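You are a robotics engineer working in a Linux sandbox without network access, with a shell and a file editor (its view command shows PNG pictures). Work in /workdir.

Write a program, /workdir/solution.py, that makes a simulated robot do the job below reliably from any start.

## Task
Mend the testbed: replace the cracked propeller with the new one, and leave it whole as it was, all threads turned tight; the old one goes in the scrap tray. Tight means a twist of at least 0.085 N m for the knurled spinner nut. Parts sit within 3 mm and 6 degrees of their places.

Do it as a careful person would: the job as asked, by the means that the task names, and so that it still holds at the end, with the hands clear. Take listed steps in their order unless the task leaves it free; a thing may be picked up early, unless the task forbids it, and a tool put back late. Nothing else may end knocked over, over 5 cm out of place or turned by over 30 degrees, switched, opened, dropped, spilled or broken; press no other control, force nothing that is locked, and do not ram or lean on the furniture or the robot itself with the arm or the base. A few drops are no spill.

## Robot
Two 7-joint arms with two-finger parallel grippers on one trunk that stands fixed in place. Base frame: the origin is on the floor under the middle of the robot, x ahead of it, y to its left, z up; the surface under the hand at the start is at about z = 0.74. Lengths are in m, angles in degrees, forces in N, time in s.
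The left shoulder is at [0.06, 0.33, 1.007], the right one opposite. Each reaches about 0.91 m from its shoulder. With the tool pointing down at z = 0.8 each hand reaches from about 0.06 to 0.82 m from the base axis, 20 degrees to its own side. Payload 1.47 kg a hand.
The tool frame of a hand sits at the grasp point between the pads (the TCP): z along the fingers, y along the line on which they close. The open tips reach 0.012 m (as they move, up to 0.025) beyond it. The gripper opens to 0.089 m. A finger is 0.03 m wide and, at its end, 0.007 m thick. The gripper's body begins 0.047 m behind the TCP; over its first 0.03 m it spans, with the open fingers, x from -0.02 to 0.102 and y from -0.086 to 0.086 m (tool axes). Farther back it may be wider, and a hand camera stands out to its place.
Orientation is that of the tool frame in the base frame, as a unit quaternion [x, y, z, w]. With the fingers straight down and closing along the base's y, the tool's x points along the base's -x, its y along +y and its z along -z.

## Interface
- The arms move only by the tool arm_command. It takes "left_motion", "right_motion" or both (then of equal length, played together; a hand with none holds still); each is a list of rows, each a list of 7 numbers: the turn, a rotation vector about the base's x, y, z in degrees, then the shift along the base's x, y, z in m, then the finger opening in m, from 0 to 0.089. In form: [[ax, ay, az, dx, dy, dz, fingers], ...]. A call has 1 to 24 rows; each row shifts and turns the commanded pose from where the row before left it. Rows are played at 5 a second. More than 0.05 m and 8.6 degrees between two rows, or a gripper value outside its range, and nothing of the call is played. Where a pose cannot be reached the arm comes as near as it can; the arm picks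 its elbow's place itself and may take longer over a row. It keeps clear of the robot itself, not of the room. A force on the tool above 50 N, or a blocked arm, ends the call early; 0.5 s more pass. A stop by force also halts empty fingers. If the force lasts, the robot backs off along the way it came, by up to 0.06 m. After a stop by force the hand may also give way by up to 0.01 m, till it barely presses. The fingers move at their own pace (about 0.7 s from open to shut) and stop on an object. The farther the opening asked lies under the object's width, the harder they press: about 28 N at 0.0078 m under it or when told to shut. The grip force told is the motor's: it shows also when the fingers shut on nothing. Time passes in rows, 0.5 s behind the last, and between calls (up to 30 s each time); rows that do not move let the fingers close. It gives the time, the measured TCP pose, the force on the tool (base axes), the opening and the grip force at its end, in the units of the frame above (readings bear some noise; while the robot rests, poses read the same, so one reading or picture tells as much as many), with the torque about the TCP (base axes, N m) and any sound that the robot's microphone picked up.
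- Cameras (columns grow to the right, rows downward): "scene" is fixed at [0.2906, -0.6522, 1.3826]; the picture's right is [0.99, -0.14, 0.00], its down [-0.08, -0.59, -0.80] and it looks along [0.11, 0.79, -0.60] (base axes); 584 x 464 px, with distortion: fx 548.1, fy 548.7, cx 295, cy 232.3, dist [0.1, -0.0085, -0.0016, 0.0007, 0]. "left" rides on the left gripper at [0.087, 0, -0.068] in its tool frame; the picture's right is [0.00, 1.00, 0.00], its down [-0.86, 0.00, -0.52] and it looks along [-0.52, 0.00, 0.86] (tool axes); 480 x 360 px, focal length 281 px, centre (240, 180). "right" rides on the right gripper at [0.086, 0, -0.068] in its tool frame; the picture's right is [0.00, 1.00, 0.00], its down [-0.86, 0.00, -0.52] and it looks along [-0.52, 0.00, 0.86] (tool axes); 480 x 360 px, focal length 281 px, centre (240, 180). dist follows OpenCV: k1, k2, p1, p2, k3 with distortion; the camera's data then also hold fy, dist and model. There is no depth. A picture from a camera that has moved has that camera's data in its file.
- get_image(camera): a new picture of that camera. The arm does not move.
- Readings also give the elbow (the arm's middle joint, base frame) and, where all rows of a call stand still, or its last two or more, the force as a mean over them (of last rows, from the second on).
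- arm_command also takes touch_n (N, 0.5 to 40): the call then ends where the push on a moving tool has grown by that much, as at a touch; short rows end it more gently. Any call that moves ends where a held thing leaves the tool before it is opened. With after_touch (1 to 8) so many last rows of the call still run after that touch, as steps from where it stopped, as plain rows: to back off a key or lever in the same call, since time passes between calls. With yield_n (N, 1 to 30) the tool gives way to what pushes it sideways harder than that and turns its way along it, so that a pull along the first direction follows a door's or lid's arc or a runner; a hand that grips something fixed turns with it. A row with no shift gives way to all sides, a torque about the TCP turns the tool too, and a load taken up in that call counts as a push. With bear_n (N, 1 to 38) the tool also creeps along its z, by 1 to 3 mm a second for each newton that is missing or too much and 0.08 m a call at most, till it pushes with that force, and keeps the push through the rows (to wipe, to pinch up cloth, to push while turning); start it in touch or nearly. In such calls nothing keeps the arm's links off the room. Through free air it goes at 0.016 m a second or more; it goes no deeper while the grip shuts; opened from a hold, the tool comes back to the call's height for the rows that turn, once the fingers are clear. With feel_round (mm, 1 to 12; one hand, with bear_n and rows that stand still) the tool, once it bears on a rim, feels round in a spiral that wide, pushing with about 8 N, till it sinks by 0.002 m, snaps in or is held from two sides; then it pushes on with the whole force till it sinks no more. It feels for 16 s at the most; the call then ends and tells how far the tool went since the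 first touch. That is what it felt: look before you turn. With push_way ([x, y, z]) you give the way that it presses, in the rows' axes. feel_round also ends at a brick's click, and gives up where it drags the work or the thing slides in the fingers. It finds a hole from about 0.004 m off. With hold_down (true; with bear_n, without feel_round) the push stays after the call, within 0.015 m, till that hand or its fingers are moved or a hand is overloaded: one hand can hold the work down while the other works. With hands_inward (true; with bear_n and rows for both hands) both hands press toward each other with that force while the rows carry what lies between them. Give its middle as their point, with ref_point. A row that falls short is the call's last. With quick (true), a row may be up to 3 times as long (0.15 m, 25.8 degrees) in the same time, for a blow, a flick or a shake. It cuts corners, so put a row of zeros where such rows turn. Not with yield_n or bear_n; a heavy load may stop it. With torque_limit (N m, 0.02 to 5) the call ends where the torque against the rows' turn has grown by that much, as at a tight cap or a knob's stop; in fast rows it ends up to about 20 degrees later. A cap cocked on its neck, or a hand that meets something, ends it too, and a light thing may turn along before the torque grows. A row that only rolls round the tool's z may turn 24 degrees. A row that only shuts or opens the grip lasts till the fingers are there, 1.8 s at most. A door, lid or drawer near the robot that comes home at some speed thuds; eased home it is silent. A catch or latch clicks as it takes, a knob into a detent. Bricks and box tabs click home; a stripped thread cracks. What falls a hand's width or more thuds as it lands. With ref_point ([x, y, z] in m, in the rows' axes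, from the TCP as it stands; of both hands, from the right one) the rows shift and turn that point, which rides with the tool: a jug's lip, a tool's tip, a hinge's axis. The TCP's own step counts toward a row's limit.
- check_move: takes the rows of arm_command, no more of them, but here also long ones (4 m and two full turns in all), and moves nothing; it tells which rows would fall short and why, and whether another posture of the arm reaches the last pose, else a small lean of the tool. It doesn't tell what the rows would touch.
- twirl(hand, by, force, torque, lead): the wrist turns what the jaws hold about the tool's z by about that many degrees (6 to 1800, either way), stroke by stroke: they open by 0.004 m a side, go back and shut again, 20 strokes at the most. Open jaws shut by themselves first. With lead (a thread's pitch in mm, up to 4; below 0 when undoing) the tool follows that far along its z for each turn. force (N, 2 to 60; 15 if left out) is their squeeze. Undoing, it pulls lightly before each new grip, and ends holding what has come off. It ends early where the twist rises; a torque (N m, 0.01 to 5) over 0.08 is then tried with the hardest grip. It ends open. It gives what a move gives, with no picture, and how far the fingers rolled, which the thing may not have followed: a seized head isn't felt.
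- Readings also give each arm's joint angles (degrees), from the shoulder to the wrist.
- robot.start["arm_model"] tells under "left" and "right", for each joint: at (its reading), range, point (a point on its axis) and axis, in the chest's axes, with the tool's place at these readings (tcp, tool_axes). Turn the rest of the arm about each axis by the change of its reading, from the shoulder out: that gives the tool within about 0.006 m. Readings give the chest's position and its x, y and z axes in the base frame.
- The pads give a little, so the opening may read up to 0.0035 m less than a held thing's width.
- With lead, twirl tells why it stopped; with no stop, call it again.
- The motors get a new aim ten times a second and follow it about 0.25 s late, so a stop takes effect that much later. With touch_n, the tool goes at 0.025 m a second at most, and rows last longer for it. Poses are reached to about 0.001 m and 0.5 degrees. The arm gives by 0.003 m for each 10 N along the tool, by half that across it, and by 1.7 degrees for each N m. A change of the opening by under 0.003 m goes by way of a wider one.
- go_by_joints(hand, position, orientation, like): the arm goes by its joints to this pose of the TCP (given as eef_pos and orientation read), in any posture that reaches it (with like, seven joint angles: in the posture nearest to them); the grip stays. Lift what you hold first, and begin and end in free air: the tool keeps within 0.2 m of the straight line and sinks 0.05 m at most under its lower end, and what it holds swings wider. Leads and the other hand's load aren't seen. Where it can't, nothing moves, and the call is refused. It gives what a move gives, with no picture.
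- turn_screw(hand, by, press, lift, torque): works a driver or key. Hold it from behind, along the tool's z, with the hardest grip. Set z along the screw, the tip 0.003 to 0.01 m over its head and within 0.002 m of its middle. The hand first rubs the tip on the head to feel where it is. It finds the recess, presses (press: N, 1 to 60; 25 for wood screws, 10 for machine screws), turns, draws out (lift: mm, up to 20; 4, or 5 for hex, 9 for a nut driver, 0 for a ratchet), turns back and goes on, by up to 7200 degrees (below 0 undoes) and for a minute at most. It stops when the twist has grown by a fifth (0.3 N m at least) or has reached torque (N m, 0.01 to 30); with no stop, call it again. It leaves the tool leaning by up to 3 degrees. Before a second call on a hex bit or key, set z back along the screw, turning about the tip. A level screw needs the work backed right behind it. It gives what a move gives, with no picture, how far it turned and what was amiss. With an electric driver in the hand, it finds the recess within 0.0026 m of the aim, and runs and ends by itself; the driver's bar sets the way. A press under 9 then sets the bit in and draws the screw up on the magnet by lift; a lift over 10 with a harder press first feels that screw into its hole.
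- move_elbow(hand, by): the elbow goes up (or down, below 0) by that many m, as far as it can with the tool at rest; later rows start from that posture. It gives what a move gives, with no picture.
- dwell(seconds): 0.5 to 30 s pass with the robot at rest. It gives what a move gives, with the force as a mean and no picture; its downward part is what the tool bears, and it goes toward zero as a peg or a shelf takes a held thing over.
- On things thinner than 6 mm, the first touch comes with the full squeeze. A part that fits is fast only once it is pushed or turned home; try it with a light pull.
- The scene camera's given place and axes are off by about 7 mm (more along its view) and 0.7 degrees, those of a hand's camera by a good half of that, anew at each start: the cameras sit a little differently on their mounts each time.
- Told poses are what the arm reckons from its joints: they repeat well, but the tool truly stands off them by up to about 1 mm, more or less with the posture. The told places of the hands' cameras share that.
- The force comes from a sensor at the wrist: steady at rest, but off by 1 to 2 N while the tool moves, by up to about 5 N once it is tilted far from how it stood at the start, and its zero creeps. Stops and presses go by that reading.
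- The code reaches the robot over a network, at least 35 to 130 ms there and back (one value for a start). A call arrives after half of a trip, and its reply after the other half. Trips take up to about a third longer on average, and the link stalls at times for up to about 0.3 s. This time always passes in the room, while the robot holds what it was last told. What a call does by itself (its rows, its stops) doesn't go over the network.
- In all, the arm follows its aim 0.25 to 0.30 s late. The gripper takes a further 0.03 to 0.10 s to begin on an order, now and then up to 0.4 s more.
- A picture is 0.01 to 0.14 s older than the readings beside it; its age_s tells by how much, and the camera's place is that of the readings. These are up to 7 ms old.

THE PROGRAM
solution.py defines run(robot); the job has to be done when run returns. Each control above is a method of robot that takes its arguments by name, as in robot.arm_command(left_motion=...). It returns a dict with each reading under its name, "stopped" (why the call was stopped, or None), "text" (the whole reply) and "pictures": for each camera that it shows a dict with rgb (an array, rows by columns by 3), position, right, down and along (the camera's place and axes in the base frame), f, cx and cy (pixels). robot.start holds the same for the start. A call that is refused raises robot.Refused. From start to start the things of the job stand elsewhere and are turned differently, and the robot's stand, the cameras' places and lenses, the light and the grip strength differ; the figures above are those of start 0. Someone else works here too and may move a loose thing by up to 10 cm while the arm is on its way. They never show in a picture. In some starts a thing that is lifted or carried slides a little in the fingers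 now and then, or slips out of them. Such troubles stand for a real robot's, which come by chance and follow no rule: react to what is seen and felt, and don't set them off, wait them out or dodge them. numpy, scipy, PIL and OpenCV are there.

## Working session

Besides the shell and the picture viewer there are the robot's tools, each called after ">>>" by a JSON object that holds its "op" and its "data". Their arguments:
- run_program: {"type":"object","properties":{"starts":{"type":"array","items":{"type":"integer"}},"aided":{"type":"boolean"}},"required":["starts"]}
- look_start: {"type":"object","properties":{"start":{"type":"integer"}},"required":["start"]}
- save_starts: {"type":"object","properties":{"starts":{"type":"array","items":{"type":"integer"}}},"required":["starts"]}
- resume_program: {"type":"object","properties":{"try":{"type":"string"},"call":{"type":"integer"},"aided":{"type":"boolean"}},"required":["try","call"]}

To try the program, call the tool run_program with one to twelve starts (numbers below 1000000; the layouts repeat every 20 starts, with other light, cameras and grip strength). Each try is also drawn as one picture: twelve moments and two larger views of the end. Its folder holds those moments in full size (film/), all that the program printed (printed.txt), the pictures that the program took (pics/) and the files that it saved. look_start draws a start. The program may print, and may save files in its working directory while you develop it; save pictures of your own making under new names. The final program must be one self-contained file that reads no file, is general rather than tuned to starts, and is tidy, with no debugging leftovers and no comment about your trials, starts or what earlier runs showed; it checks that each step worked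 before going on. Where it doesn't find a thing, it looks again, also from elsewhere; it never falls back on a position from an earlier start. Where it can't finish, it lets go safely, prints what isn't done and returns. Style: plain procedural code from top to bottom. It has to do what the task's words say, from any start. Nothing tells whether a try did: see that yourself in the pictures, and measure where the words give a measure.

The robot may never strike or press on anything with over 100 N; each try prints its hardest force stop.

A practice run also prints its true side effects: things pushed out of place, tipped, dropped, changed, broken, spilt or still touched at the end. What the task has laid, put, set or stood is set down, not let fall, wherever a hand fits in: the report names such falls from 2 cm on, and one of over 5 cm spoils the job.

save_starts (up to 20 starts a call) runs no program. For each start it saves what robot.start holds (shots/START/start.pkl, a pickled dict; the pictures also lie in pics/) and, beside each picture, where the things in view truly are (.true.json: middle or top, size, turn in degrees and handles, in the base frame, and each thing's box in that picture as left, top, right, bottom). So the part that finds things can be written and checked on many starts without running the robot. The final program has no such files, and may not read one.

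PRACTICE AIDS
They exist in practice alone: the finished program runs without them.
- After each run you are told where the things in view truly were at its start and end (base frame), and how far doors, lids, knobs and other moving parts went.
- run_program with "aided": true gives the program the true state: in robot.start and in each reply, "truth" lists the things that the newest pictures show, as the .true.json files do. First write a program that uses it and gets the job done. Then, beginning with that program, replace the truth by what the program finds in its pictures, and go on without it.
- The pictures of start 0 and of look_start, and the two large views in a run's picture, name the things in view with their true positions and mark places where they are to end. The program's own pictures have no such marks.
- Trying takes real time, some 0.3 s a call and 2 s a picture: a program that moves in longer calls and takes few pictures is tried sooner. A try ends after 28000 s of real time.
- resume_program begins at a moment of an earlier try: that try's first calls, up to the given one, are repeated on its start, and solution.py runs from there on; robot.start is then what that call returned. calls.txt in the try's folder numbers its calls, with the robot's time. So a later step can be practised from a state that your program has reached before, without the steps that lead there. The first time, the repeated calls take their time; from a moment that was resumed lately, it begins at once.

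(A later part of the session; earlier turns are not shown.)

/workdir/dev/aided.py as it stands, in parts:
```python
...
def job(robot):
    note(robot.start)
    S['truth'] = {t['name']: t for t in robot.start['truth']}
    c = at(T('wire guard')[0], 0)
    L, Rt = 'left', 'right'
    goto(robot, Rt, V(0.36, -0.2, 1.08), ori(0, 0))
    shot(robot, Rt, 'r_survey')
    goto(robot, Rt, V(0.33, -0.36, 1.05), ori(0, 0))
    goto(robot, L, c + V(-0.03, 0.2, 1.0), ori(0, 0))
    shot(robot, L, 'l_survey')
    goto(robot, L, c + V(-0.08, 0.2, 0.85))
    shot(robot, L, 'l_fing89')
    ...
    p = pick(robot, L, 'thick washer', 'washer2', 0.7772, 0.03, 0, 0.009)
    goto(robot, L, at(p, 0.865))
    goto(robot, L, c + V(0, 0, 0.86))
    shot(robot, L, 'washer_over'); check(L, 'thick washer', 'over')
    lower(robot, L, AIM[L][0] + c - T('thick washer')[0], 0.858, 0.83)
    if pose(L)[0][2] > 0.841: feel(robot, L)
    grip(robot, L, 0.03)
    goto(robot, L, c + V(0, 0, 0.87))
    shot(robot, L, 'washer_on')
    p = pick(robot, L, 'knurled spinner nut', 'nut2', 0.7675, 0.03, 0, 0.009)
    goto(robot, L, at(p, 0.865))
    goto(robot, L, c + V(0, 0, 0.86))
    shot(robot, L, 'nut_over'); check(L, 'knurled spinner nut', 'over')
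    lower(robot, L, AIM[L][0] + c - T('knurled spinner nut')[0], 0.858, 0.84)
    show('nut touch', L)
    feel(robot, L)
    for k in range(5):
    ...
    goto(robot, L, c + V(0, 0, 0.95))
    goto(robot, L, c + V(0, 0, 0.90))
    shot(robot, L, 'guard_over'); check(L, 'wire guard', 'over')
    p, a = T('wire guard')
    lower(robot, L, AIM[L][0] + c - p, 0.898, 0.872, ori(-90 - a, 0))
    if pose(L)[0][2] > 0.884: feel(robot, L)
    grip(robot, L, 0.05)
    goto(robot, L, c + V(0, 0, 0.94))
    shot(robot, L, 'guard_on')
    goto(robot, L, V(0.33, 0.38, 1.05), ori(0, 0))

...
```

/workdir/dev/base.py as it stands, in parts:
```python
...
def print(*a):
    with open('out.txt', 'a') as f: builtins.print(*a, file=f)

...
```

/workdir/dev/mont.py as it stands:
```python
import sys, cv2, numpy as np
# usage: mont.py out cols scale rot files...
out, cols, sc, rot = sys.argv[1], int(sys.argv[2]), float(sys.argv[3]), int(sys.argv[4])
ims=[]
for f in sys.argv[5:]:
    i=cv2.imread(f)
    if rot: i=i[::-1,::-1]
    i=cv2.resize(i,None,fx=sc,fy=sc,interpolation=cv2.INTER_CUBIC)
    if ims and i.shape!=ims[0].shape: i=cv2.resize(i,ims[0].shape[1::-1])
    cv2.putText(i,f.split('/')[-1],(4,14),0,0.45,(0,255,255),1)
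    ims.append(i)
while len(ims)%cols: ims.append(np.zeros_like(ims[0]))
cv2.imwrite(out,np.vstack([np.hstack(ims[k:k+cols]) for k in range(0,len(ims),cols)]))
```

View /tmp/m1.png

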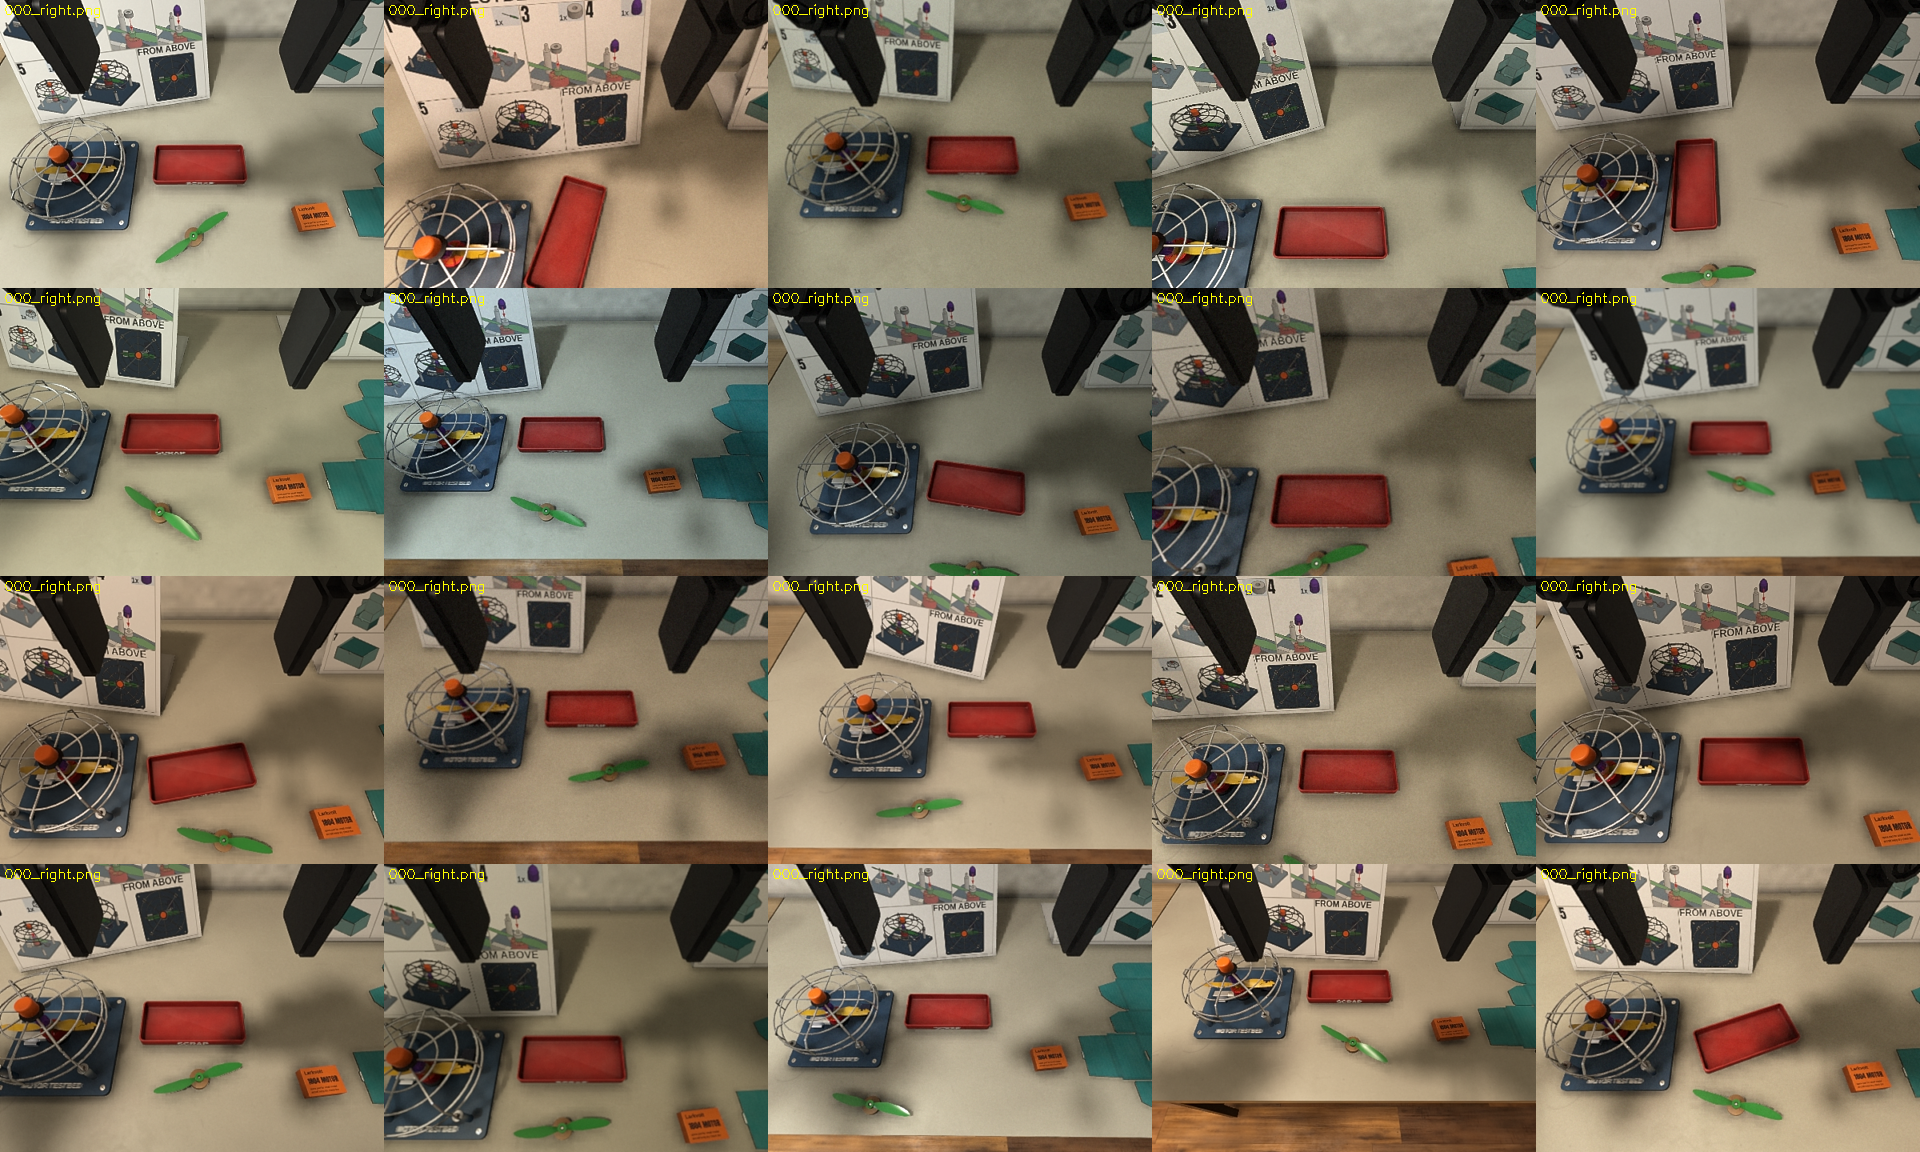

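```bash
cd /workdir && cat > dev/dv.py <<'E'
import pickle, numpy as np, cv2, glob
from scipy.spatial.transform import Rotation as Rot
from scipy.ndimage import map_coordinates, gaussian_filter1d
from scipy.optimize import least_squares
STARTS=[1,3,7,8,12,18]
def load(s,n,run='018'):
    return pickle.load(open(f'/workdir/runs/{run}_start{s}/{n}.pkl','rb'))
def cam(p,m=np.zeros(6)):
    A=np.column_stack([p['right'],p['down'],p['along']]).astype(float)
    o=np.array(p['position'])+A@m[:3]
    A=A@Rot.from_rotvec(m[3:6]).as_matrix()
    return o,A
def proj(p,m,X):
    o,A=cam(p,m); q=(X-o)@A
    f=p['f']*(1+(m[6] if len(m)>6 else 0))
    return q[:,:2]/q[:,2:]*f+[p['cx']-.5,p['cy']-.5]
def back(p,m,px,z):
    o,A=cam(p,m); px=np.atleast_2d(px)
    d=np.c_[(px-[p['cx']-.5,p['cy']-.5])/p['f'],np.ones(len(px))]@A.T
    return o+d*((z-o[2])/d[:,2:])
def rbox(a,b,r,zs):
    t=np.radians(np.arange(0,91,15))
    P=[]
    for k,(sx,sy) in enumerate([(1,1),(-1,1),(-1,-1),(1,-1)]):
        P+= [(sx*(a-r+r*np.cos(u)),sy*(b-r+r*np.sin(u)),z) for u in t for z in zs]
    return np.array(P)
def hull(px,spacing=4):
    idx=cv2.convexHull(px.astype(np.float32),returnPoints=False,clockwise=False)[:,0]
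    nxt=np.roll(idx,-1)
    seg=px[nxt]-px[idx]; L=np.linalg.norm(seg,axis=1); cum=np.r_[0,np.cumsum(L)]
    s=np.arange(0,cum[-1],spacing); k=np.searchsorted(cum,s,side='right')-1
    u=((s-cum[k])/L[k])[:,None]
    n=np.c_[seg[k,1],-seg[k,0]]/L[k,None]
    return idx[k],nxt[k],u,n
def edges(score,px,n,reach):
    t=np.arange(-reach-2,reach+2.01,.5)
    q=px[:,None]+t[None,:,None]*n[:,None]
    prof=map_coordinates(score,[q[...,1],q[...,0]],order=1,cval=np.nan)
    g=-gaussian_filter1d(prof,2,axis=1,order=1,mode='nearest')*2
    g=np.nan_to_num(g)
    k=g[:,4:-4].argmax(1)+4; i=np.arange(len(px))
    a,b,c=g[i,k-1],g[i,k],g[i,k+1]
    d=np.clip(.5*(a-c)/np.minimum(a-2*b+c,-1e-9),-.5,.5)
    return t[k]+.5*d,b
def show(p,pts,out=None,sc=2,box=None,gain=1.):
    im=cv2.resize(np.clip(p['rgb'][...,::-1]*gain,0,255).astype(np.uint8),None,fx=sc,fy=sc,interpolation=cv2.INTER_CUBIC)
    for P,c in pts:
        for x,y in P:
            if abs(x)<2000 and abs(y)<2000: cv2.circle(im,(int(round(((x+.5)*sc-.5)*16)),int(round(((y+.5)*sc-.5)*16))),12,c,-1,cv2.LINE_AA,4)
    if box: im=im[box[1]*sc:box[3]*sc,box[0]*sc:box[2]*sc]
    im=np.ascontiguousarray(im[::-1,::-1])
    if out: cv2.imwrite(out,im)
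    return im
def grid(ims,cols,out):
    ims=list(ims)
    while len(ims)%cols: ims.append(np.zeros_like(ims[0]))
    cv2.imwrite(out,np.vstack([np.hstack(ims[k:k+cols]) for k in range(0,len(ims),cols)]))
E
cat > /tmp/a.py <<'E'
import sys; sys.path.insert(0,'/workdir/dev')
from dv import *
# table colour through a run
for s in STARTS:
    for n in ['l_survey','l_fing89','guard_above','nut_above','nut2_near','guard2_near','r_survey','r_tray','new_above','old_laid']:
        p=load(s,n); x=p['rgb'].reshape(-1,3).astype(float)
        x=x[(x.min(1)>50)&(x.max(1)<250)]
        c=np.log(x[:,[0,2]]/x[:,1:2]); H,a,b=np.histogram2d(c[:,0],c[:,1],60,[[-.6,.6],[-.6,.6]])
        H=cv2.GaussianBlur(H,(0,0),1); i,j=np.unravel_index(H.argmax(),H.shape)
        k=np.hypot(c[:,0]-a[i]-.01,c[:,1]-b[j]-.01)<.05
        print(s,n,np.round(np.median(c[k],0),3),np.percentile(x[k,1],[10,50,90]),round(k.mean(),2))
E
python3 /tmp/a.py
```

```text
1 l_survey [ 0.118 -0.209] [121. 159. 182.] 0.5
1 l_fing89 [ 0.112 -0.205] [123. 179. 188.] 0.69
1 guard_above [ 0.127 -0.219] [ 97. 145. 164.] 0.52
1 nut_above [ 0.127 -0.218] [ 93. 139. 159.] 0.5
1 nut2_near [ 0.115 -0.209] [109. 171. 183.] 0.74
1 guard2_near [ 0.119 -0.21 ] [ 89. 149. 173.] 0.51
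1 r_survey [ 0.159 -0.232] [118. 152. 176.] 0.63
1 r_tray [ 0.157 -0.232] [127. 169. 184.] 0.64
1 new_above [ 0.156 -0.228] [115. 162. 182.] 0.61
1 old_laid [ 0.158 -0.234] [119. 162. 174.] 0.52
3 l_survey [ 0.029 -0.178] [132. 178. 210.] 0.51
3 l_fing89 [ 0.028 -0.177] [127. 181. 206.] 0.84
3 guard_above [ 0.03 -0.18] [127. 183. 209.] 0.62
3 nut_above [ 0.032 -0.184] [108. 170. 190.] 0.63
3 nut2_near [ 0.03  -0.186] [ 96. 128. 181.] 0.89
3 guard2_near [ 0.029 -0.179] [112. 148. 204.] 0.65
3 r_survey [ 0.044 -0.184] [126. 163. 184.] 0.69
3 r_tray [ 0.045 -0.189] [ 97. 139. 150.] 0.9
3 new_above [ 0.043 -0.185] [ 99. 152. 162.] 0.92
3 old_laid [ 0.045 -0.188] [109. 148. 156.] 0.92
7 l_survey [ 0.058 -0.166] [ 92. 136. 173.] 0.55
7 l_fing89 [ 0.058 -0.172] [ 88. 123. 177.] 0.88
7 guard_above [ 0.061 -0.168] [ 84. 129. 148.] 0.69
7 nut_above [ 0.062 -0.171] [ 74. 120. 135.] 0.76
7 nut2_near [ 0.06  -0.172] [ 68. 109. 164.] 0.9
7 guard2_near [ 0.056 -0.159] [ 80. 129. 159.] 0.7
7 r_survey [ 0.016 -0.152] [ 85. 132. 159.] 0.64
7 r_tray [ 0.015 -0.153] [ 96. 129. 143.] 0.84
7 new_above [ 0.016 -0.152] [ 82. 122. 140.] 0.72
7 old_laid [ 0.014 -0.151] [101. 140. 151.] 0.86
8 l_survey [ 0.084 -0.19 ] [103.9 134.  157. ] 0.57
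8 l_fing89 [ 0.084 -0.191] [112. 144. 168.] 0.88
8 guard_above [ 0.084 -0.192] [101. 134. 154.] 0.73
8 nut_above [ 0.085 -0.193] [100. 139. 157.] 0.77
8 nut2_near [ 0.081 -0.182] [ 96. 148. 165.] 0.89
8 guard2_near [ 0.082 -0.185] [ 88. 132. 165.] 0.7
8 r_survey [ 0.085 -0.211] [ 83. 108. 128.] 0.7
8 r_tray [ 0.081 -0.209] [ 98. 129. 144.] 0.84
8 new_above [ 0.079 -0.206] [106. 126. 139.] 0.87
8 old_laid [ 0.08  -0.208] [108. 139. 150.] 0.86
12 l_survey [ 0.059 -0.18 ] [115. 148. 170.] 0.55
12 l_fing89 [ 0.06  -0.188] [108. 133. 170.] 0.89
12 guard_above [ 0.057 -0.178] [117. 161. 177.] 0.69
12 nut_above [ 0.061 -0.182] [105. 147. 159.] 0.76
12 nut2_near [ 0.06  -0.195] [100. 117. 174.] 0.76
12 guard2_near [ 0.06  -0.188] [ 81. 102. 151.] 0.73
12 r_survey [ 0.108 -0.197] [111. 143. 166.] 0.73
12 r_tray [ 0.109 -0.199] [106. 137. 154.] 0.74
12 new_above [ 0.106 -0.191] [110. 151. 184.] 0.53
12 old_laid [ 0.108 -0.196] [121. 156. 171.] 0.79
18 l_survey [ 0.07  -0.206] [106. 154. 181.] 0.5
18 l_fing89 [ 0.069 -0.212] [ 93. 142. 177.] 0.76
18 guard_above [ 0.069 -0.206] [ 99. 162. 181.] 0.52
18 nut_above [ 0.072 -0.209] [ 91. 147. 161.] 0.54
18 nut2_near [ 0.062 -0.198] [111. 173. 189.] 0.76
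18 guard2_near [ 0.065 -0.196] [100. 163. 198.] 0.58
18 r_survey [ 0.129 -0.227] [ 93. 135. 162.] 0.63
18 r_tray [ 0.126 -0.225] [ 96. 131. 143.] 0.64
18 new_above [ 0.116 -0.215] [131. 164. 171.] 0.74
18 old_laid [ 0.126 -0.223] [102. 149. 160.] 0.67
```

```bash
cd /workdir && cat >> dev/dv.py <<'E'
def balance(rgb):
    x=rgb[::3,::3].reshape(-1,3).astype(float)+1
    c=np.log(x[:,[0,2]]/x[:,1:2])
    H,a,b=np.histogram2d(c[:,0],c[:,1],50,[[-.4,.6],[-.7,.3]],weights=x.min(1)**2)
    i,j=np.unravel_index(cv2.GaussianBlur(H,(0,0),1).argmax(),H.shape)
    k=np.hypot(c[:,0]-a[i]-.01,c[:,1]-b[j]-.01)<.05
    return (rgb/np.percentile(x[k],75,axis=0)).astype(np.float32)
def cen(p,n): return np.array(p['truth'][n]['centre'])
E
cat > /tmp/a.py <<'E'
import sys; sys.path.insert(0,'/workdir/dev')
from dv import *
from scipy.sparse import lil_matrix
names={'left':['l_survey','guard_above','guard_near','nut_above','nut_near','washer_above','washer_near','washer2_above','washer2_near','washer_on','nut2_above','nut_on','guard_on'],
'right':['old_above','old_near','new_on','new_above','old_laid']}
data=[]
for s in STARTS:
    c=cen(load(s,'r_survey'),'wire guard')*[1,1,0]
    c=np.round((c-[.013,0,0])/.05)*.05+[.013,0,0]
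    for h in names:
        for n in names[h]:
            p=load(s,n); w=balance(p['rgb']); 
            p['lin']=(w[...,2]-w[...,0])*1.0-w.mean(2)*.5
            p['sc']=(w[...,2]-w[...,0])/(w[...,2]+w[...,0]+.1)
            data.append((STARTS.index(s)*2+(h=='right'),c,p,s,n))
M=np.zeros((12,7)); G=np.array([.09,.078,.008,0,0,.75,.74])
def model(G): return rbox(G[0],G[1],G[2],[G[5],G[6]])+[G[3],G[4],0]
for it,reach in enumerate([14,14,8,4,3,2,2]):
    T=[]
    for k,c,p,s,n in data:
        px=proj(p,M[k],model(G)+c); i,j,u,nn=hull(px,6)
        X=model(G)+c; q=proj(p,M[k],X[i]*(1-u)+X[j]*u)
        d,st=edges(p['sc'] if it<4 else p['lin'],q,nn,reach)
        ok=st>(.03 if it<4 else .05)
        T.append((i[ok],j[ok],u[ok],nn[ok],(q+d[:,None]*nn)[ok]))
    def res(x):
        G=x[:7]; M=x[7:].reshape(12,7); out=[]
        X0=model(G)
        for (k,c,p,s,n),(i,j,u,nn,t) in zip(data,T):
            X=X0+c
            out.append(((proj(p,M[k],X[i]*(1-u)+X[j]*u)-t)*nn).sum(1))
        out.append((M/[.004,.004,.004,.007,.007,.007,1e-5]).ravel())
        out.append((G[5:]-[.75,.74])/[.0001,.0001])
        return np.concatenate(out)
    r=least_squares(res,np.r_[G,M.ravel()],loss='cauchy',f_scale=max(.5,reach/4),x_scale=.001,max_nfev=8)
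    G=r.x[:7]; M=r.x[7:].reshape(12,7)
    print(reach,np.round(G*1000,2),np.median(abs(r.fun)))
print(np.round(M*[1000,1000,1000,57.3,57.3,57.3,100],2))
pickle.dump((G,M),open('/workdir/dev/cal0.pkl','wb'))
ims=[]
for (k,c,p,s,n),(i,j,u,nn,t) in zip(data,T):
    if s==8 and n in('guard_above','nut_above','old_above','washer2_near'):
        X=model(G)+c
        ims.append(show(p,[(t,(0,255,255)),(proj(p,M[k],X[i]*(1-u)+X[j]*u),(0,0,255))]))
grid(ims,2,'/tmp/m1.png')
E
time python3 /tmp/a.py
```

```text
14 [ 92.67  81.52   7.32   0.95  -2.39 750.56 736.16] 2.15964235053959
14 [ 9.4200e+01  8.7060e+01  1.0310e+01  3.9000e-01 -6.0400e+00  7.4842e+02
  7.3949e+02] 1.074390258802079
8 [ 9.4050e+01  8.6510e+01  8.9500e+00 -1.0000e-01 -6.6000e+00  7.4963e+02
  7.4165e+02] 0.46851876087632766
4 [ 9.4070e+01  8.6670e+01  9.1400e+00 -2.3000e-01 -6.5400e+00  7.4981e+02
  7.4214e+02] 0.3573648271650956
3 [ 9.4480e+01  8.6940e+01  9.3400e+00 -5.8000e-01 -6.4400e+00  7.4998e+02
  7.4115e+02] 0.26415559008135775
2 [ 9.4540e+01  8.6980e+01  9.6100e+00 -5.9000e-01 -6.5700e+00  7.4998e+02
  7.4117e+02] 0.23490273563766156
2 [ 9.4560e+01  8.7050e+01  9.6800e+00 -7.3000e-01 -6.8000e+00  7.5000e+02
  7.4144e+02] 0.22737099369757
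[[ -1.23  -4.64 -14.3    0.02  -0.05   0.24   0.  ]
 [ -0.39   3.52  -2.16  -0.48  -0.08  -0.4   -0.  ]
 [  0.31  -2.33   0.7    0.42   0.14   0.18   0.  ]
 [ -1.01   0.69   0.68  -0.08   0.17   0.07  -0.  ]
 [  2.77  -1.03   2.44   0.3   -0.32   0.18  -0.  ]
 [ -0.14   1.85  -2.77  -0.5   -0.14   0.34  -0.  ]
 [  1.66   2.99  -1.3   -0.2   -0.89  -0.02  -0.  ]
 [  0.47  -0.73  -1.22   0.12  -0.32   0.05  -0.  ]
 [  0.52  -2.71   5.83   0.06  -0.09   0.02   0.  ]
 [ -1.41  -3.23   1.27   0.05   0.17  -0.04   0.  ]
 [  1.49  -0.17   5.77   0.58  -0.5   -0.32  -0.  ]
 [  1.26  -1.65  -5.85  -0.1    0.46   0.4   -0.  ]]
real	0m14.074s
user	0m20.171s
sys	0m0.272s
```

View /tmp/m1.png

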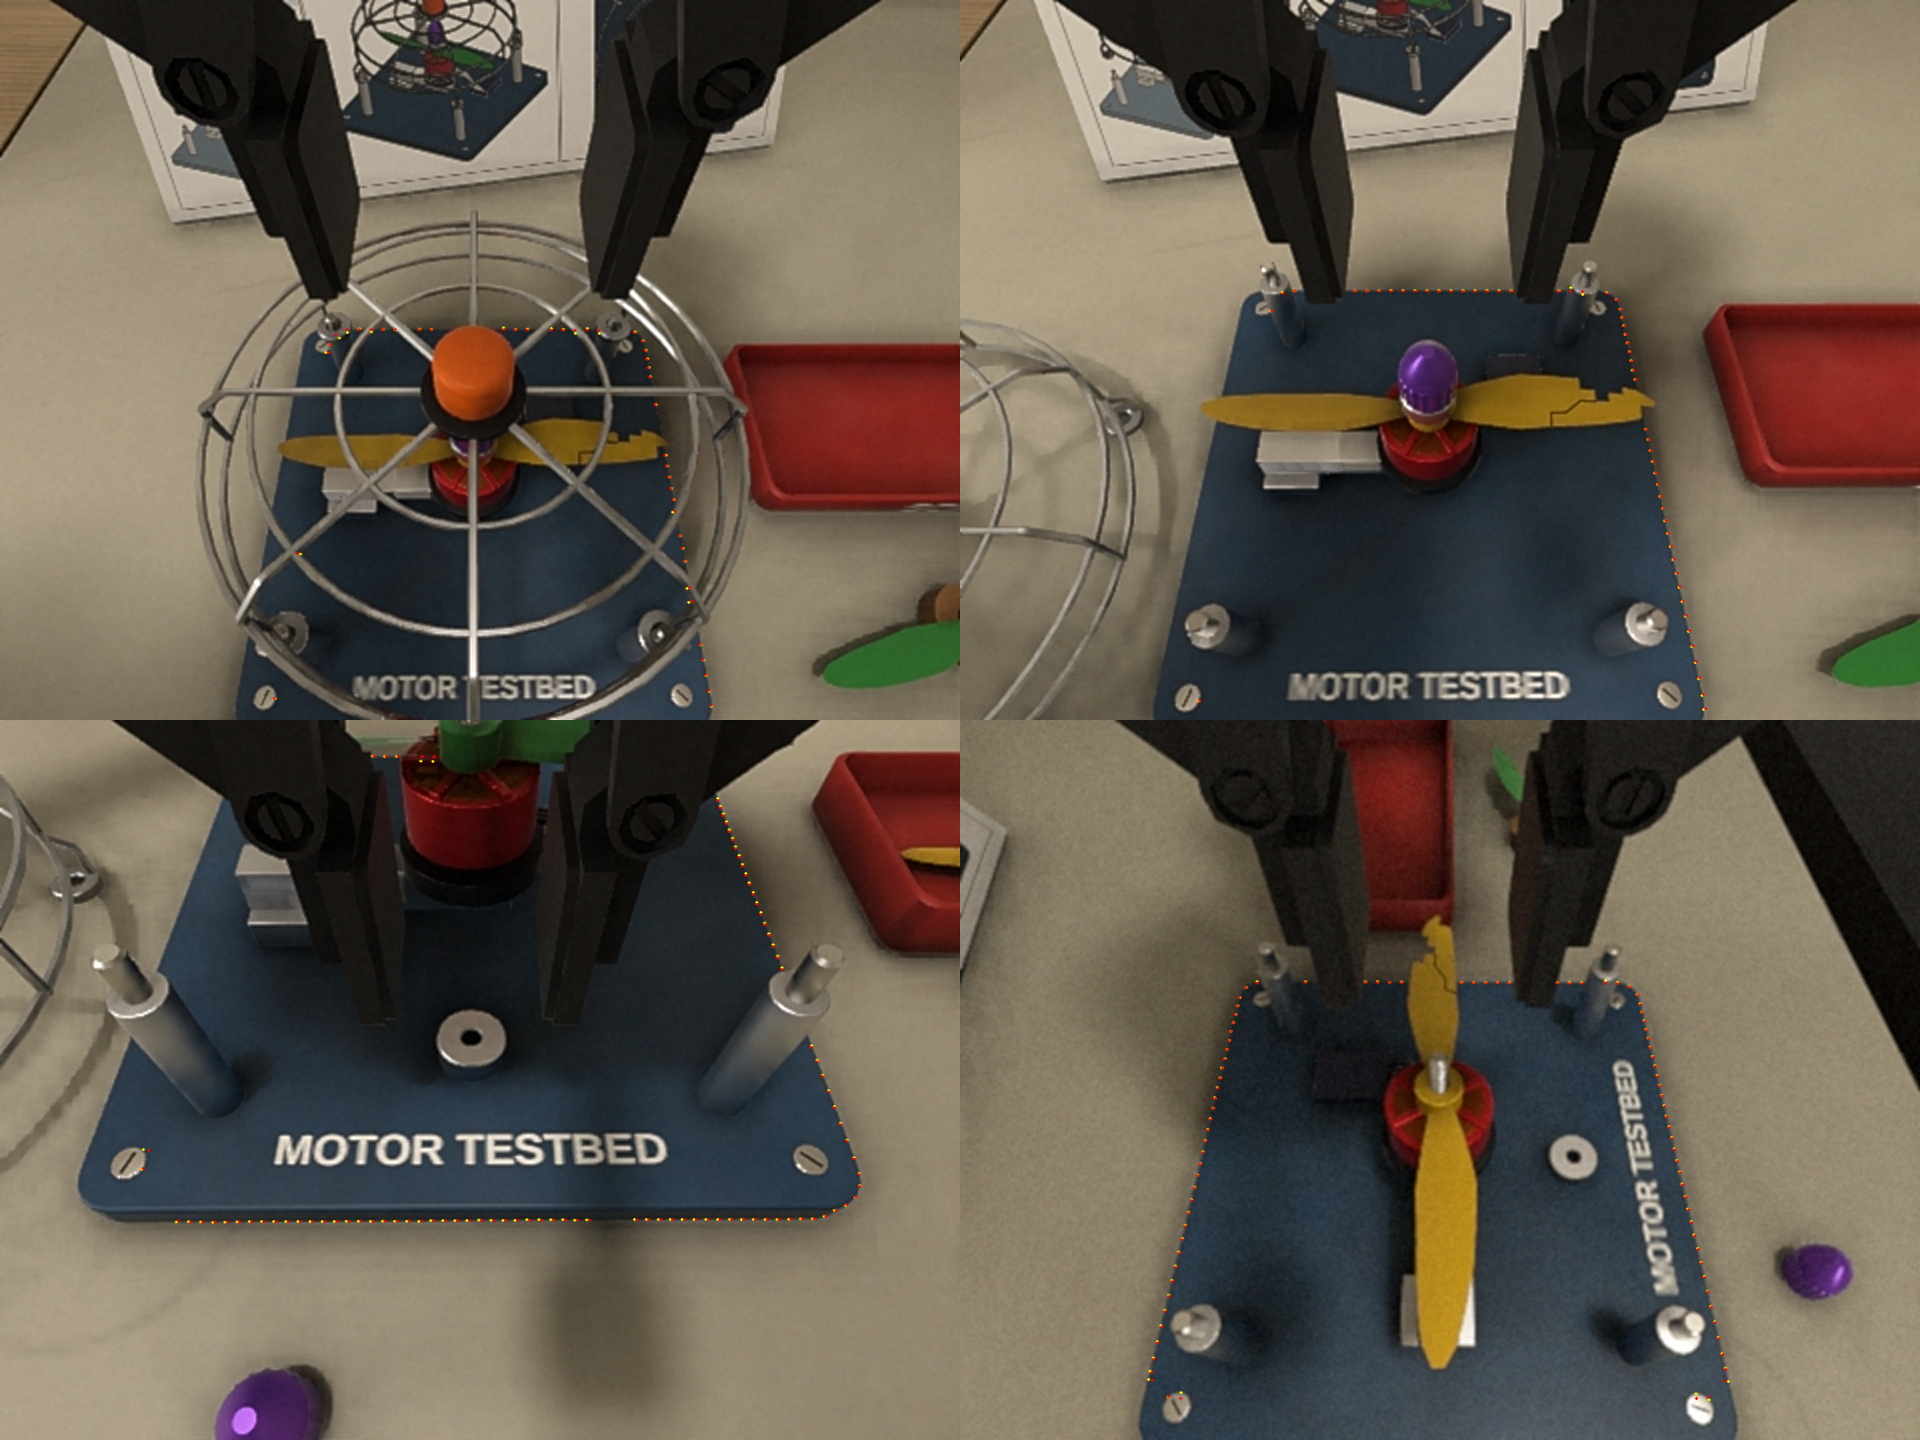

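```bash
cd /workdir && sed -i 's/G=np.array(\[.09,.078,.008/G=np.array([.095,.095,.01/' /tmp/a.py && sed -i 's/\[14,14,8,4,3,2,2\]/[14,14,8,4,3,2,2,2]/' /tmp/a.py && cat >> /tmp/a.py <<'E'
# per-picture shift of the plate
for (k,c,p,s,n),(i,j,u,nn,t) in zip(data,T):
    if s not in (1,8): continue
    def f(d):
        X=model(G)+c+d
        return ((proj(p,M[k],X[i]*(1-u)+X[j]*u)-t)*nn).sum(1)
    r=least_squares(f,np.zeros(3),loss='cauchy',f_scale=.5,x_scale=.001)
    print(s,n,np.round(r.x*1000,2),len(t),round(np.median(abs(r.fun)),2))
E
python3 /tmp/a.py
```

```text
14 [ 9.3460e+01  9.4160e+01  9.5100e+00 -1.0000e-01  4.9000e-01  7.5006e+02
  7.4040e+02] 0.5393968271980827
14 [ 9.3830e+01  9.4230e+01  9.4500e+00 -5.0000e-02  6.9000e-01  7.4961e+02
  7.4157e+02] 0.4245445297947365
8 [ 9.4040e+01  9.4160e+01  9.5100e+00 -3.1000e-01  9.2000e-01  7.4992e+02
  7.4229e+02] 0.32229139227876935
4 [ 9.4130e+01  9.4190e+01  9.7000e+00 -3.9000e-01  9.4000e-01  7.5001e+02
  7.4263e+02] 0.2990412912626818
3 [ 9.4550e+01  9.4400e+01  9.8100e+00 -5.2000e-01  9.6000e-01  7.4998e+02
  7.4095e+02] 0.2221257844915045
2 [ 9.4620e+01  9.4550e+01  1.0010e+01 -7.6000e-01  7.2000e-01  7.5000e+02
  7.4166e+02] 0.20919552805314817
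2 [ 9.4600e+01  9.4530e+01  9.8900e+00 -7.6000e-01  7.0000e-01  7.5000e+02
  7.4162e+02] 0.2072864397748907
2 [ 9.4610e+01  9.4550e+01  9.9800e+00 -7.3000e-01  6.9000e-01  7.4986e+02
  7.4152e+02] 0.20499738955700392
[[-1.180e+00 -4.630e+00 -1.446e+01  2.000e-02 -1.000e-02  2.100e-01
  -0.000e+00]
 [-7.000e-01  3.500e+00 -2.150e+00 -4.600e-01 -1.000e-02 -3.700e-01
  -0.000e+00]
 [ 5.200e-01 -2.520e+00  9.100e-01  3.900e-01  9.000e-02  1.400e-01
  -0.000e+00]
 [-1.130e+00  7.800e-01  7.000e-01 -3.000e-02  2.000e-01  8.000e-02
  -0.000e+00]
 [ 1.700e+00 -1.280e+00  2.940e+00  2.500e-01 -1.300e-01  2.600e-01
  -0.000e+00]
 [ 1.100e-01  2.290e+00 -2.640e+00 -4.000e-01 -2.000e-01  3.200e-01
  -0.000e+00]
 [ 1.480e+00  3.050e+00 -1.530e+00 -1.900e-01 -8.000e-01 -2.000e-02
  -0.000e+00]
 [ 6.800e-01 -4.700e-01 -1.180e+00  2.000e-01 -3.600e-01  2.000e-02
  -0.000e+00]
 [ 2.600e-01 -2.830e+00  6.140e+00  4.000e-02 -6.000e-02  6.000e-02
  -0.000e+00]
 [-1.500e+00 -2.990e+00  1.380e+00  1.100e-01  1.900e-01 -6.000e-02
  -0.000e+00]
 [-1.400e-01 -4.600e-01  6.000e+00  5.100e-01 -1.600e-01 -2.200e-01
  -0.000e+00]
 [ 6.300e-01 -1.720e+00 -5.860e+00 -1.300e-01  6.100e-01  4.400e-01
   0.000e+00]]
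1 l_survey [ 0.59 -0.42 -1.05] 73 0.08
1 guard_above [-0.33 -0.3  -0.05] 98 0.12
1 guard_near [ 0.1   0.17 -0.27] 105 0.11
1 nut_above [ 0.12 -0.14  0.05] 127 0.1
1 nut_near [0.14 0.14 0.34] 134 0.11
1 washer_above [-0.08 -0.21  0.04] 125 0.1
1 washer_near [-0.    0.05  0.05] 135 0.12
1 washer2_above [ 0.46 -0.16  0.  ] 95 0.09
1 washer2_near [ 0.04 -0.1  -0.07] 109 0.07
1 washer_on [-0.24  0.23 -0.11] 137 0.1
1 nut2_above [ 0.47 -0.33 -0.47] 45 0.16
1 nut_on [-0.14  0.22 -0.52] 93 0.1
1 guard_on [-0.42  0.35 -0.19] 71 0.14
1 old_above [-0.75  0.53  0.  ] 86 0.11
1 old_near [0.22 0.16 0.16] 88 0.09
1 new_on [ 0.03  0.06 -0.01] 90 0.07
1 new_above [-1.24  0.28  2.21] 54 0.06
1 old_laid [ 20.93   7.39 -33.71] 36 0.06
8 l_survey [0.02 0.23 0.99] 75 0.08
8 guard_above [0.21 0.03 0.34] 65 0.12
8 guard_near [0.11 0.26 0.11] 66 0.13
8 nut_above [0.17 0.59 0.31] 89 0.09
8 nut_near [-0.25  0.68  0.04] 90 0.08
8 washer_above [ 0.69 -0.58  0.23] 90 0.09
8 washer_near [-0.07  0.11 -0.29] 89 0.07
8 washer2_above [-0.08 -0.27 -0.7 ] 109 0.18
8 washer2_near [-0.05 -0.16  0.27] 132 0.1
8 washer_on [-0.17 -0.83  1.08] 87 0.09
8 nut2_above [-0.61  0.2  -0.21] 45 0.11
8 nut_on [-0.09 -0.03  0.19] 93 0.07
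8 guard_on [-0.58 -0.12 -0.13] 70 0.16
8 old_above [ 0.11 -0.33  0.04] 96 0.09
8 old_near [ 0.03 -0.17 -0.14] 92 0.1
8 new_on [-0.15 -0.13  0.04] 95 0.14
8 new_above [-38.56 -33.37 198.19] 9 0.11
8 old_laid [0. 0. 0.] 0 nan
numpy/_core/fromnumeric.py:3860: RuntimeWarning: Mean of empty slice.
  return _methods._mean(a, axis=axis, dtype=dtype,
numpy/_core/_methods.py:144: RuntimeWarning: invalid value encountered in scalar divide
  ret = ret.dtype.type(ret / rcount)
```

```bash
cd /workdir && cat >> dev/dv.py <<'E'
np.set_printoptions(suppress=True,linewidth=200)
def tool(p,h):
    A=np.column_stack([p['right'],p['down'],p['along']]).astype(float)
    return np.array(p[h+'_eef_pos']),Rot.from_quat(p[h+'_orientation'])
E
cat > /tmp/b.py <<'E'
import sys; sys.path.insert(0,'/workdir/dev')
from dv import *
G,M=pickle.load(open('/workdir/dev/cal0.pkl','rb'))
ims=[]
for s in [1,3,8]:
    p=load(s,'l_fing89'); k=STARTS.index(s)*2
    o,R=tool(p,'left')
    print(p['left_grip_width'],p['f'],p['cx'],p['cy'],R.inv().apply(p['position']-o),R.inv().apply(p['along']))
    X=[(x,sg*(.0444+y),z) for sg in(-1,1) for x in(-.015,.015) for y in (0,.007) for z in np.arange(.0123,-.03,-.002)]
    im=show(p,[(proj(p,M[k],o+R.apply(X)),(0,255,255))],sc=4,box=(0,220,480,360),gain=1.6)
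    ims.append(im)
grid(ims,1,'/tmp/m1.png')
E
python3 /tmp/b.py
```

```text
0.0888 281.4 240.0 180.0 [ 0.08436953  0.00059844 -0.06486797] [-0.51678962 -0.00094653  0.85613614]
0.0888 281.4 240.0 180.0 [ 0.08683562 -0.00093562 -0.06772473] [-0.51901036  0.00211036  0.85466118]
0.0889 281.4 240.0 180.0 [ 0.08677011 -0.00056495 -0.06735472] [-0.51762667 -0.00101334  0.85563603]
```

View /tmp/m1.png

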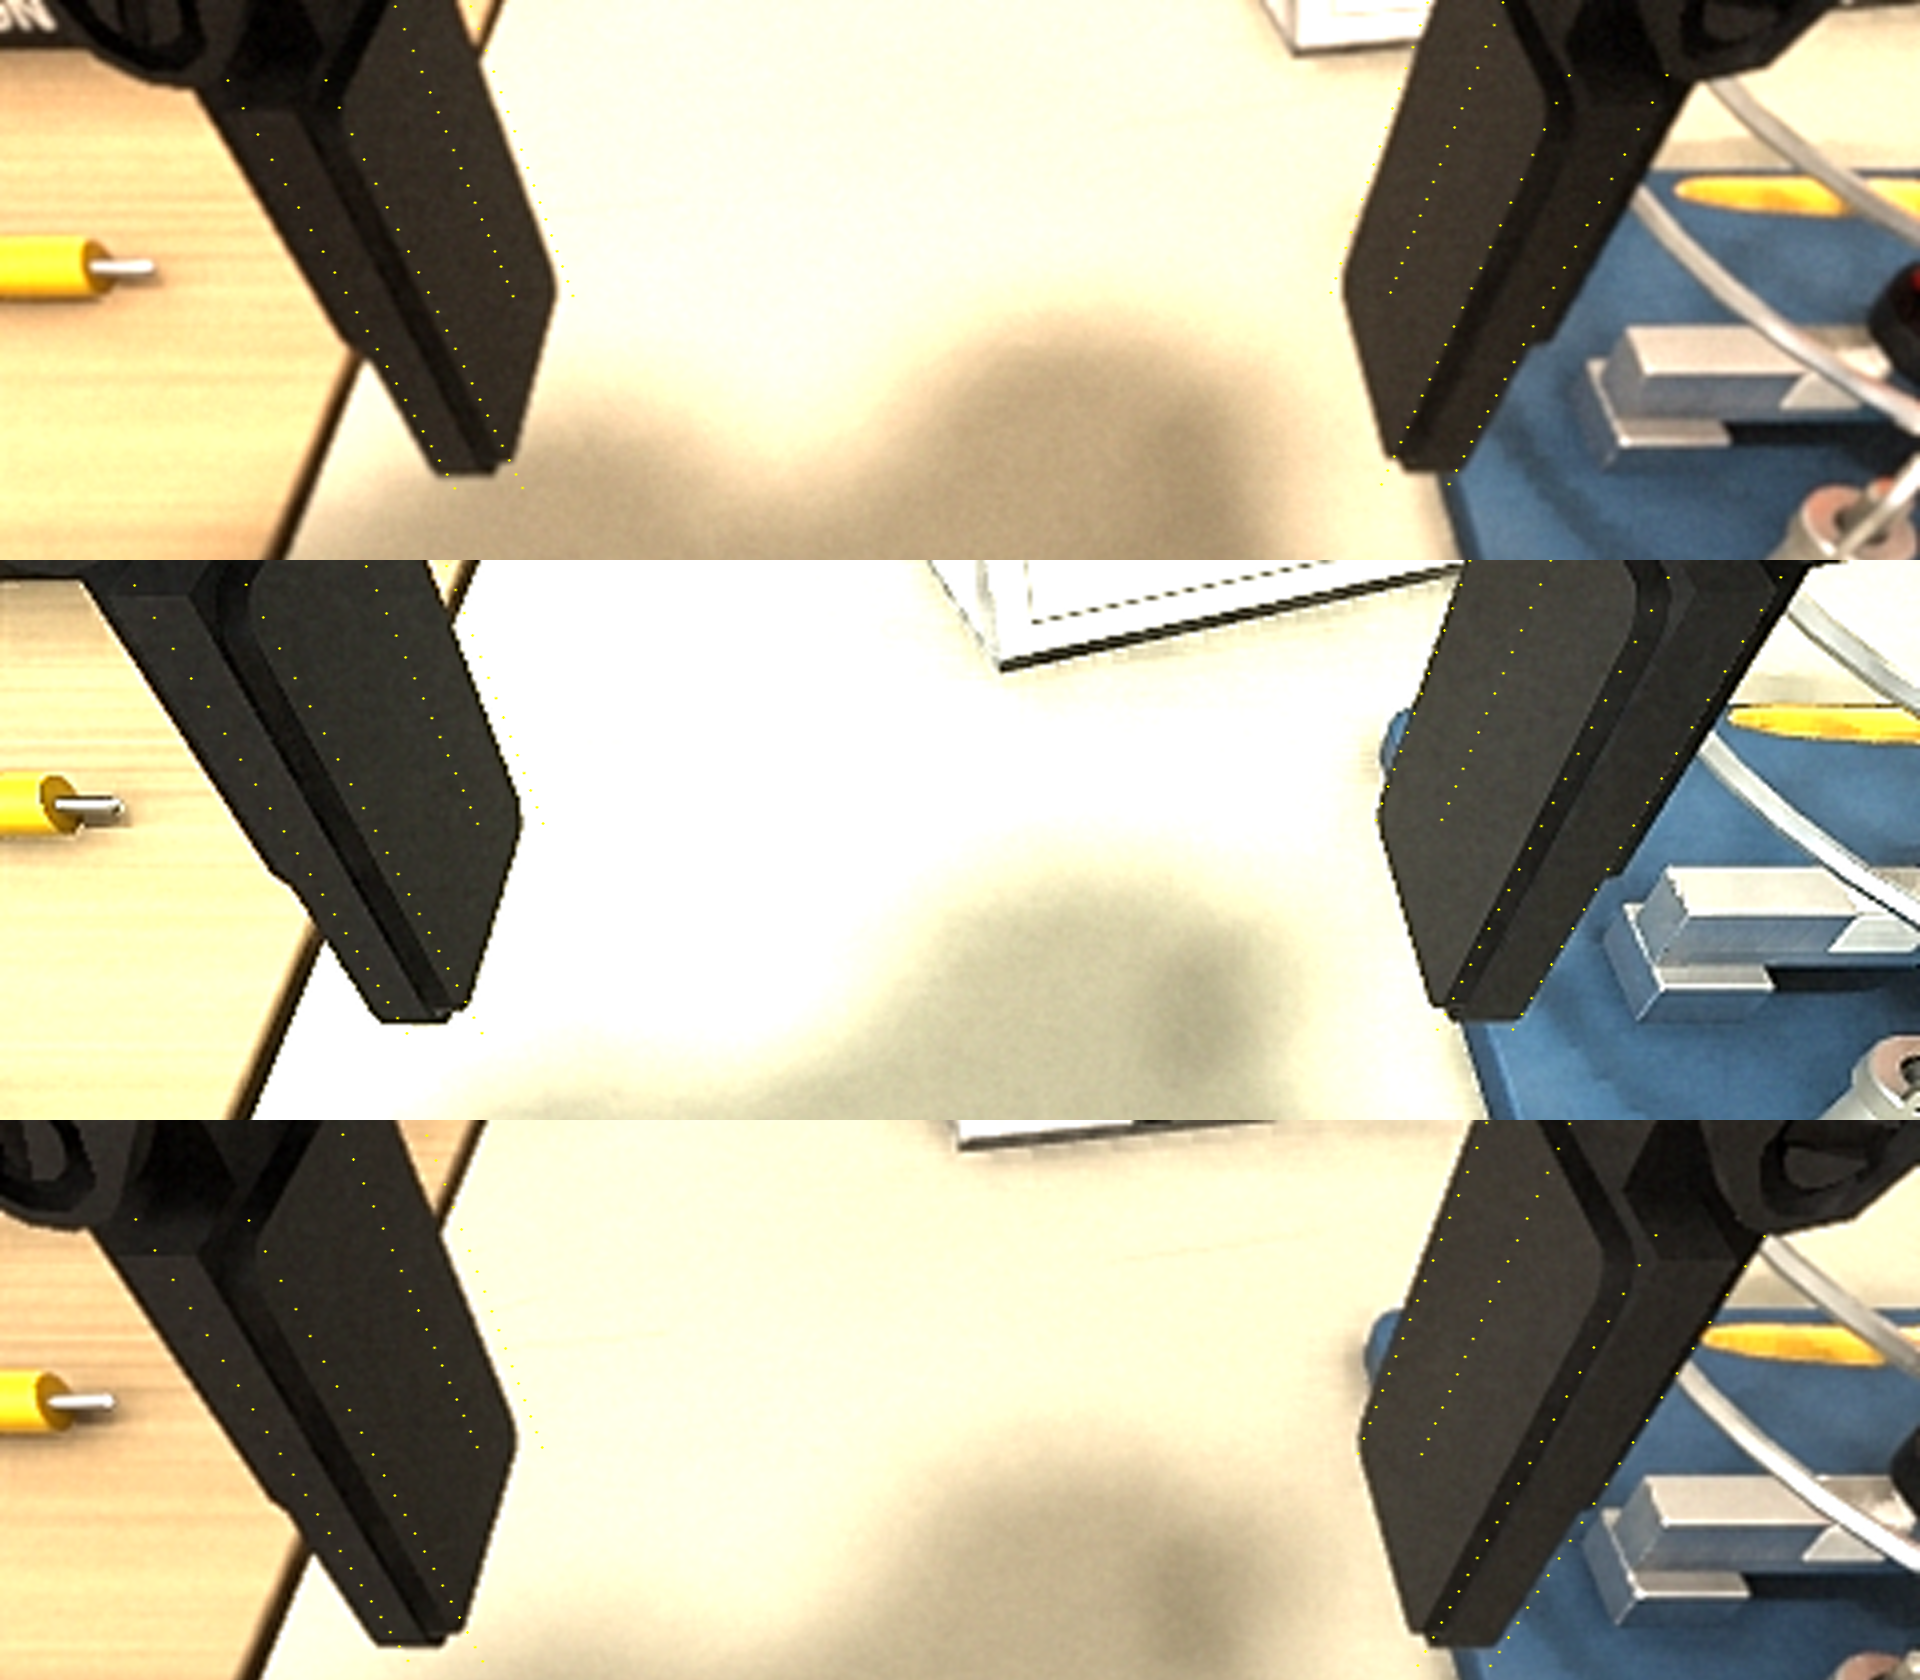

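```bash
cd /workdir && python3 dev/mont.py /tmp/m1.png 2 2 1 runs/002_start0/a6.png runs/002_start0/a5.png runs/018_start3/guard_up.png runs/018_start3/guard2_near.png; python3 - <<'E'
import sys; sys.path.insert(0,'/workdir/dev')
from dv import *
for s in STARTS:
  for h in ('left','right'):
    a=[];b=[]
    for f in glob.glob(f'/workdir/runs/018_start{s}/*.pkl'):
        if 'log' in f: continue
        p=pickle.load(open(f,'rb'))
        o,R=tool(p,h); d=R.inv().apply(p['position']-o)
        if np.linalg.norm(d-[.087,0,-.068])<.006: a.append(d); b.append(np.r_[R.inv().apply(p['along']),R.inv().apply(p['right'])])
    print(s,h,np.round(np.median(a,0)*1000,2),np.round(np.median(b,0),4),np.round(np.median(abs(a-np.median(a,0)),0)*1480,2))
for s in range(4):
    r=pickle.load(open(f'shots/{s}/start.pkl','rb'))
    for h in ('left','right'):
        p=r['pictures'][h]; o,R=tool({**p,**r},h); print(np.round(R.inv().apply(p['position']-o)*1000,2),p['f'])
E
```

```text
1 left [ 84.44   0.56 -64.54] [-0.5175 -0.0008  0.8557 -0.0011  1.      0.0001] [0.18 0.2  0.17]
1 right [ 87.     0.   -67.82] [-0.5167 -0.0012  0.8562 -0.0012  1.      0.001 ] [0.3  0.44 0.26]
3 left [ 86.46  -0.49 -67.62] [-0.5178  0.0005  0.8555 -0.0001  1.     -0.0008] [0.2  0.15 0.18]
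3 right [ 86.15   0.51 -67.89] [-0.5161  0.0008  0.8565  0.0011  1.     -0.0002] [0.21 0.26 0.24]
7 left [ 87.12   0.2  -67.55] [-0.5169 -0.0003  0.856  -0.0006  1.     -0.0002] [0.22 0.23 0.26]
7 right [ 86.05  -0.6  -67.95] [-0.5173 -0.0004  0.8558 -0.001   1.      0.0001] [0.3  0.2  0.32]
8 left [ 87.    -0.49 -67.63] [-0.5167 -0.0009  0.8562  0.0005  1.      0.0016] [0.15 0.25 0.15]
8 right [ 85.91   0.04 -67.99] [-0.5179 -0.0009  0.8554  0.0005  1.      0.0012] [0.33 0.26 0.23]
12 left [ 86.57  -0.54 -67.6 ] [-0.5184 -0.0009  0.8552  0.0005  1.      0.0013] [0.25 0.2  0.21]
12 right [ 86.2    0.43 -67.98] [-0.5185  0.0018  0.8551  0.0009  1.     -0.0018] [0.34 0.54 0.34]
18 left [ 85.93   0.1  -67.56] [-0.5187 -0.0005  0.8549 -0.0004  1.      0.0003] [0.24 0.27 0.16]
18 right [ 87.1    0.51 -68.01] [-0.5178  0.0012  0.8555 -0.0003  1.     -0.0009] [0.25 0.3  0.17]
[ 86.3   0.3 -67.5] 281.4
[ 86.6   0.6 -68.1] 281.4
[ 84.67   0.6  -64.67] 281.4
[ 87.    0.9 -67.8] 281.4
[ 86.76   0.6  -67.77] 281.4
[ 86.9   0.3 -68. ] 281.4
[ 86.6   -0.84 -67.8 ] 281.4
[ 85.8   -0.03 -67.7 ] 281.4
```

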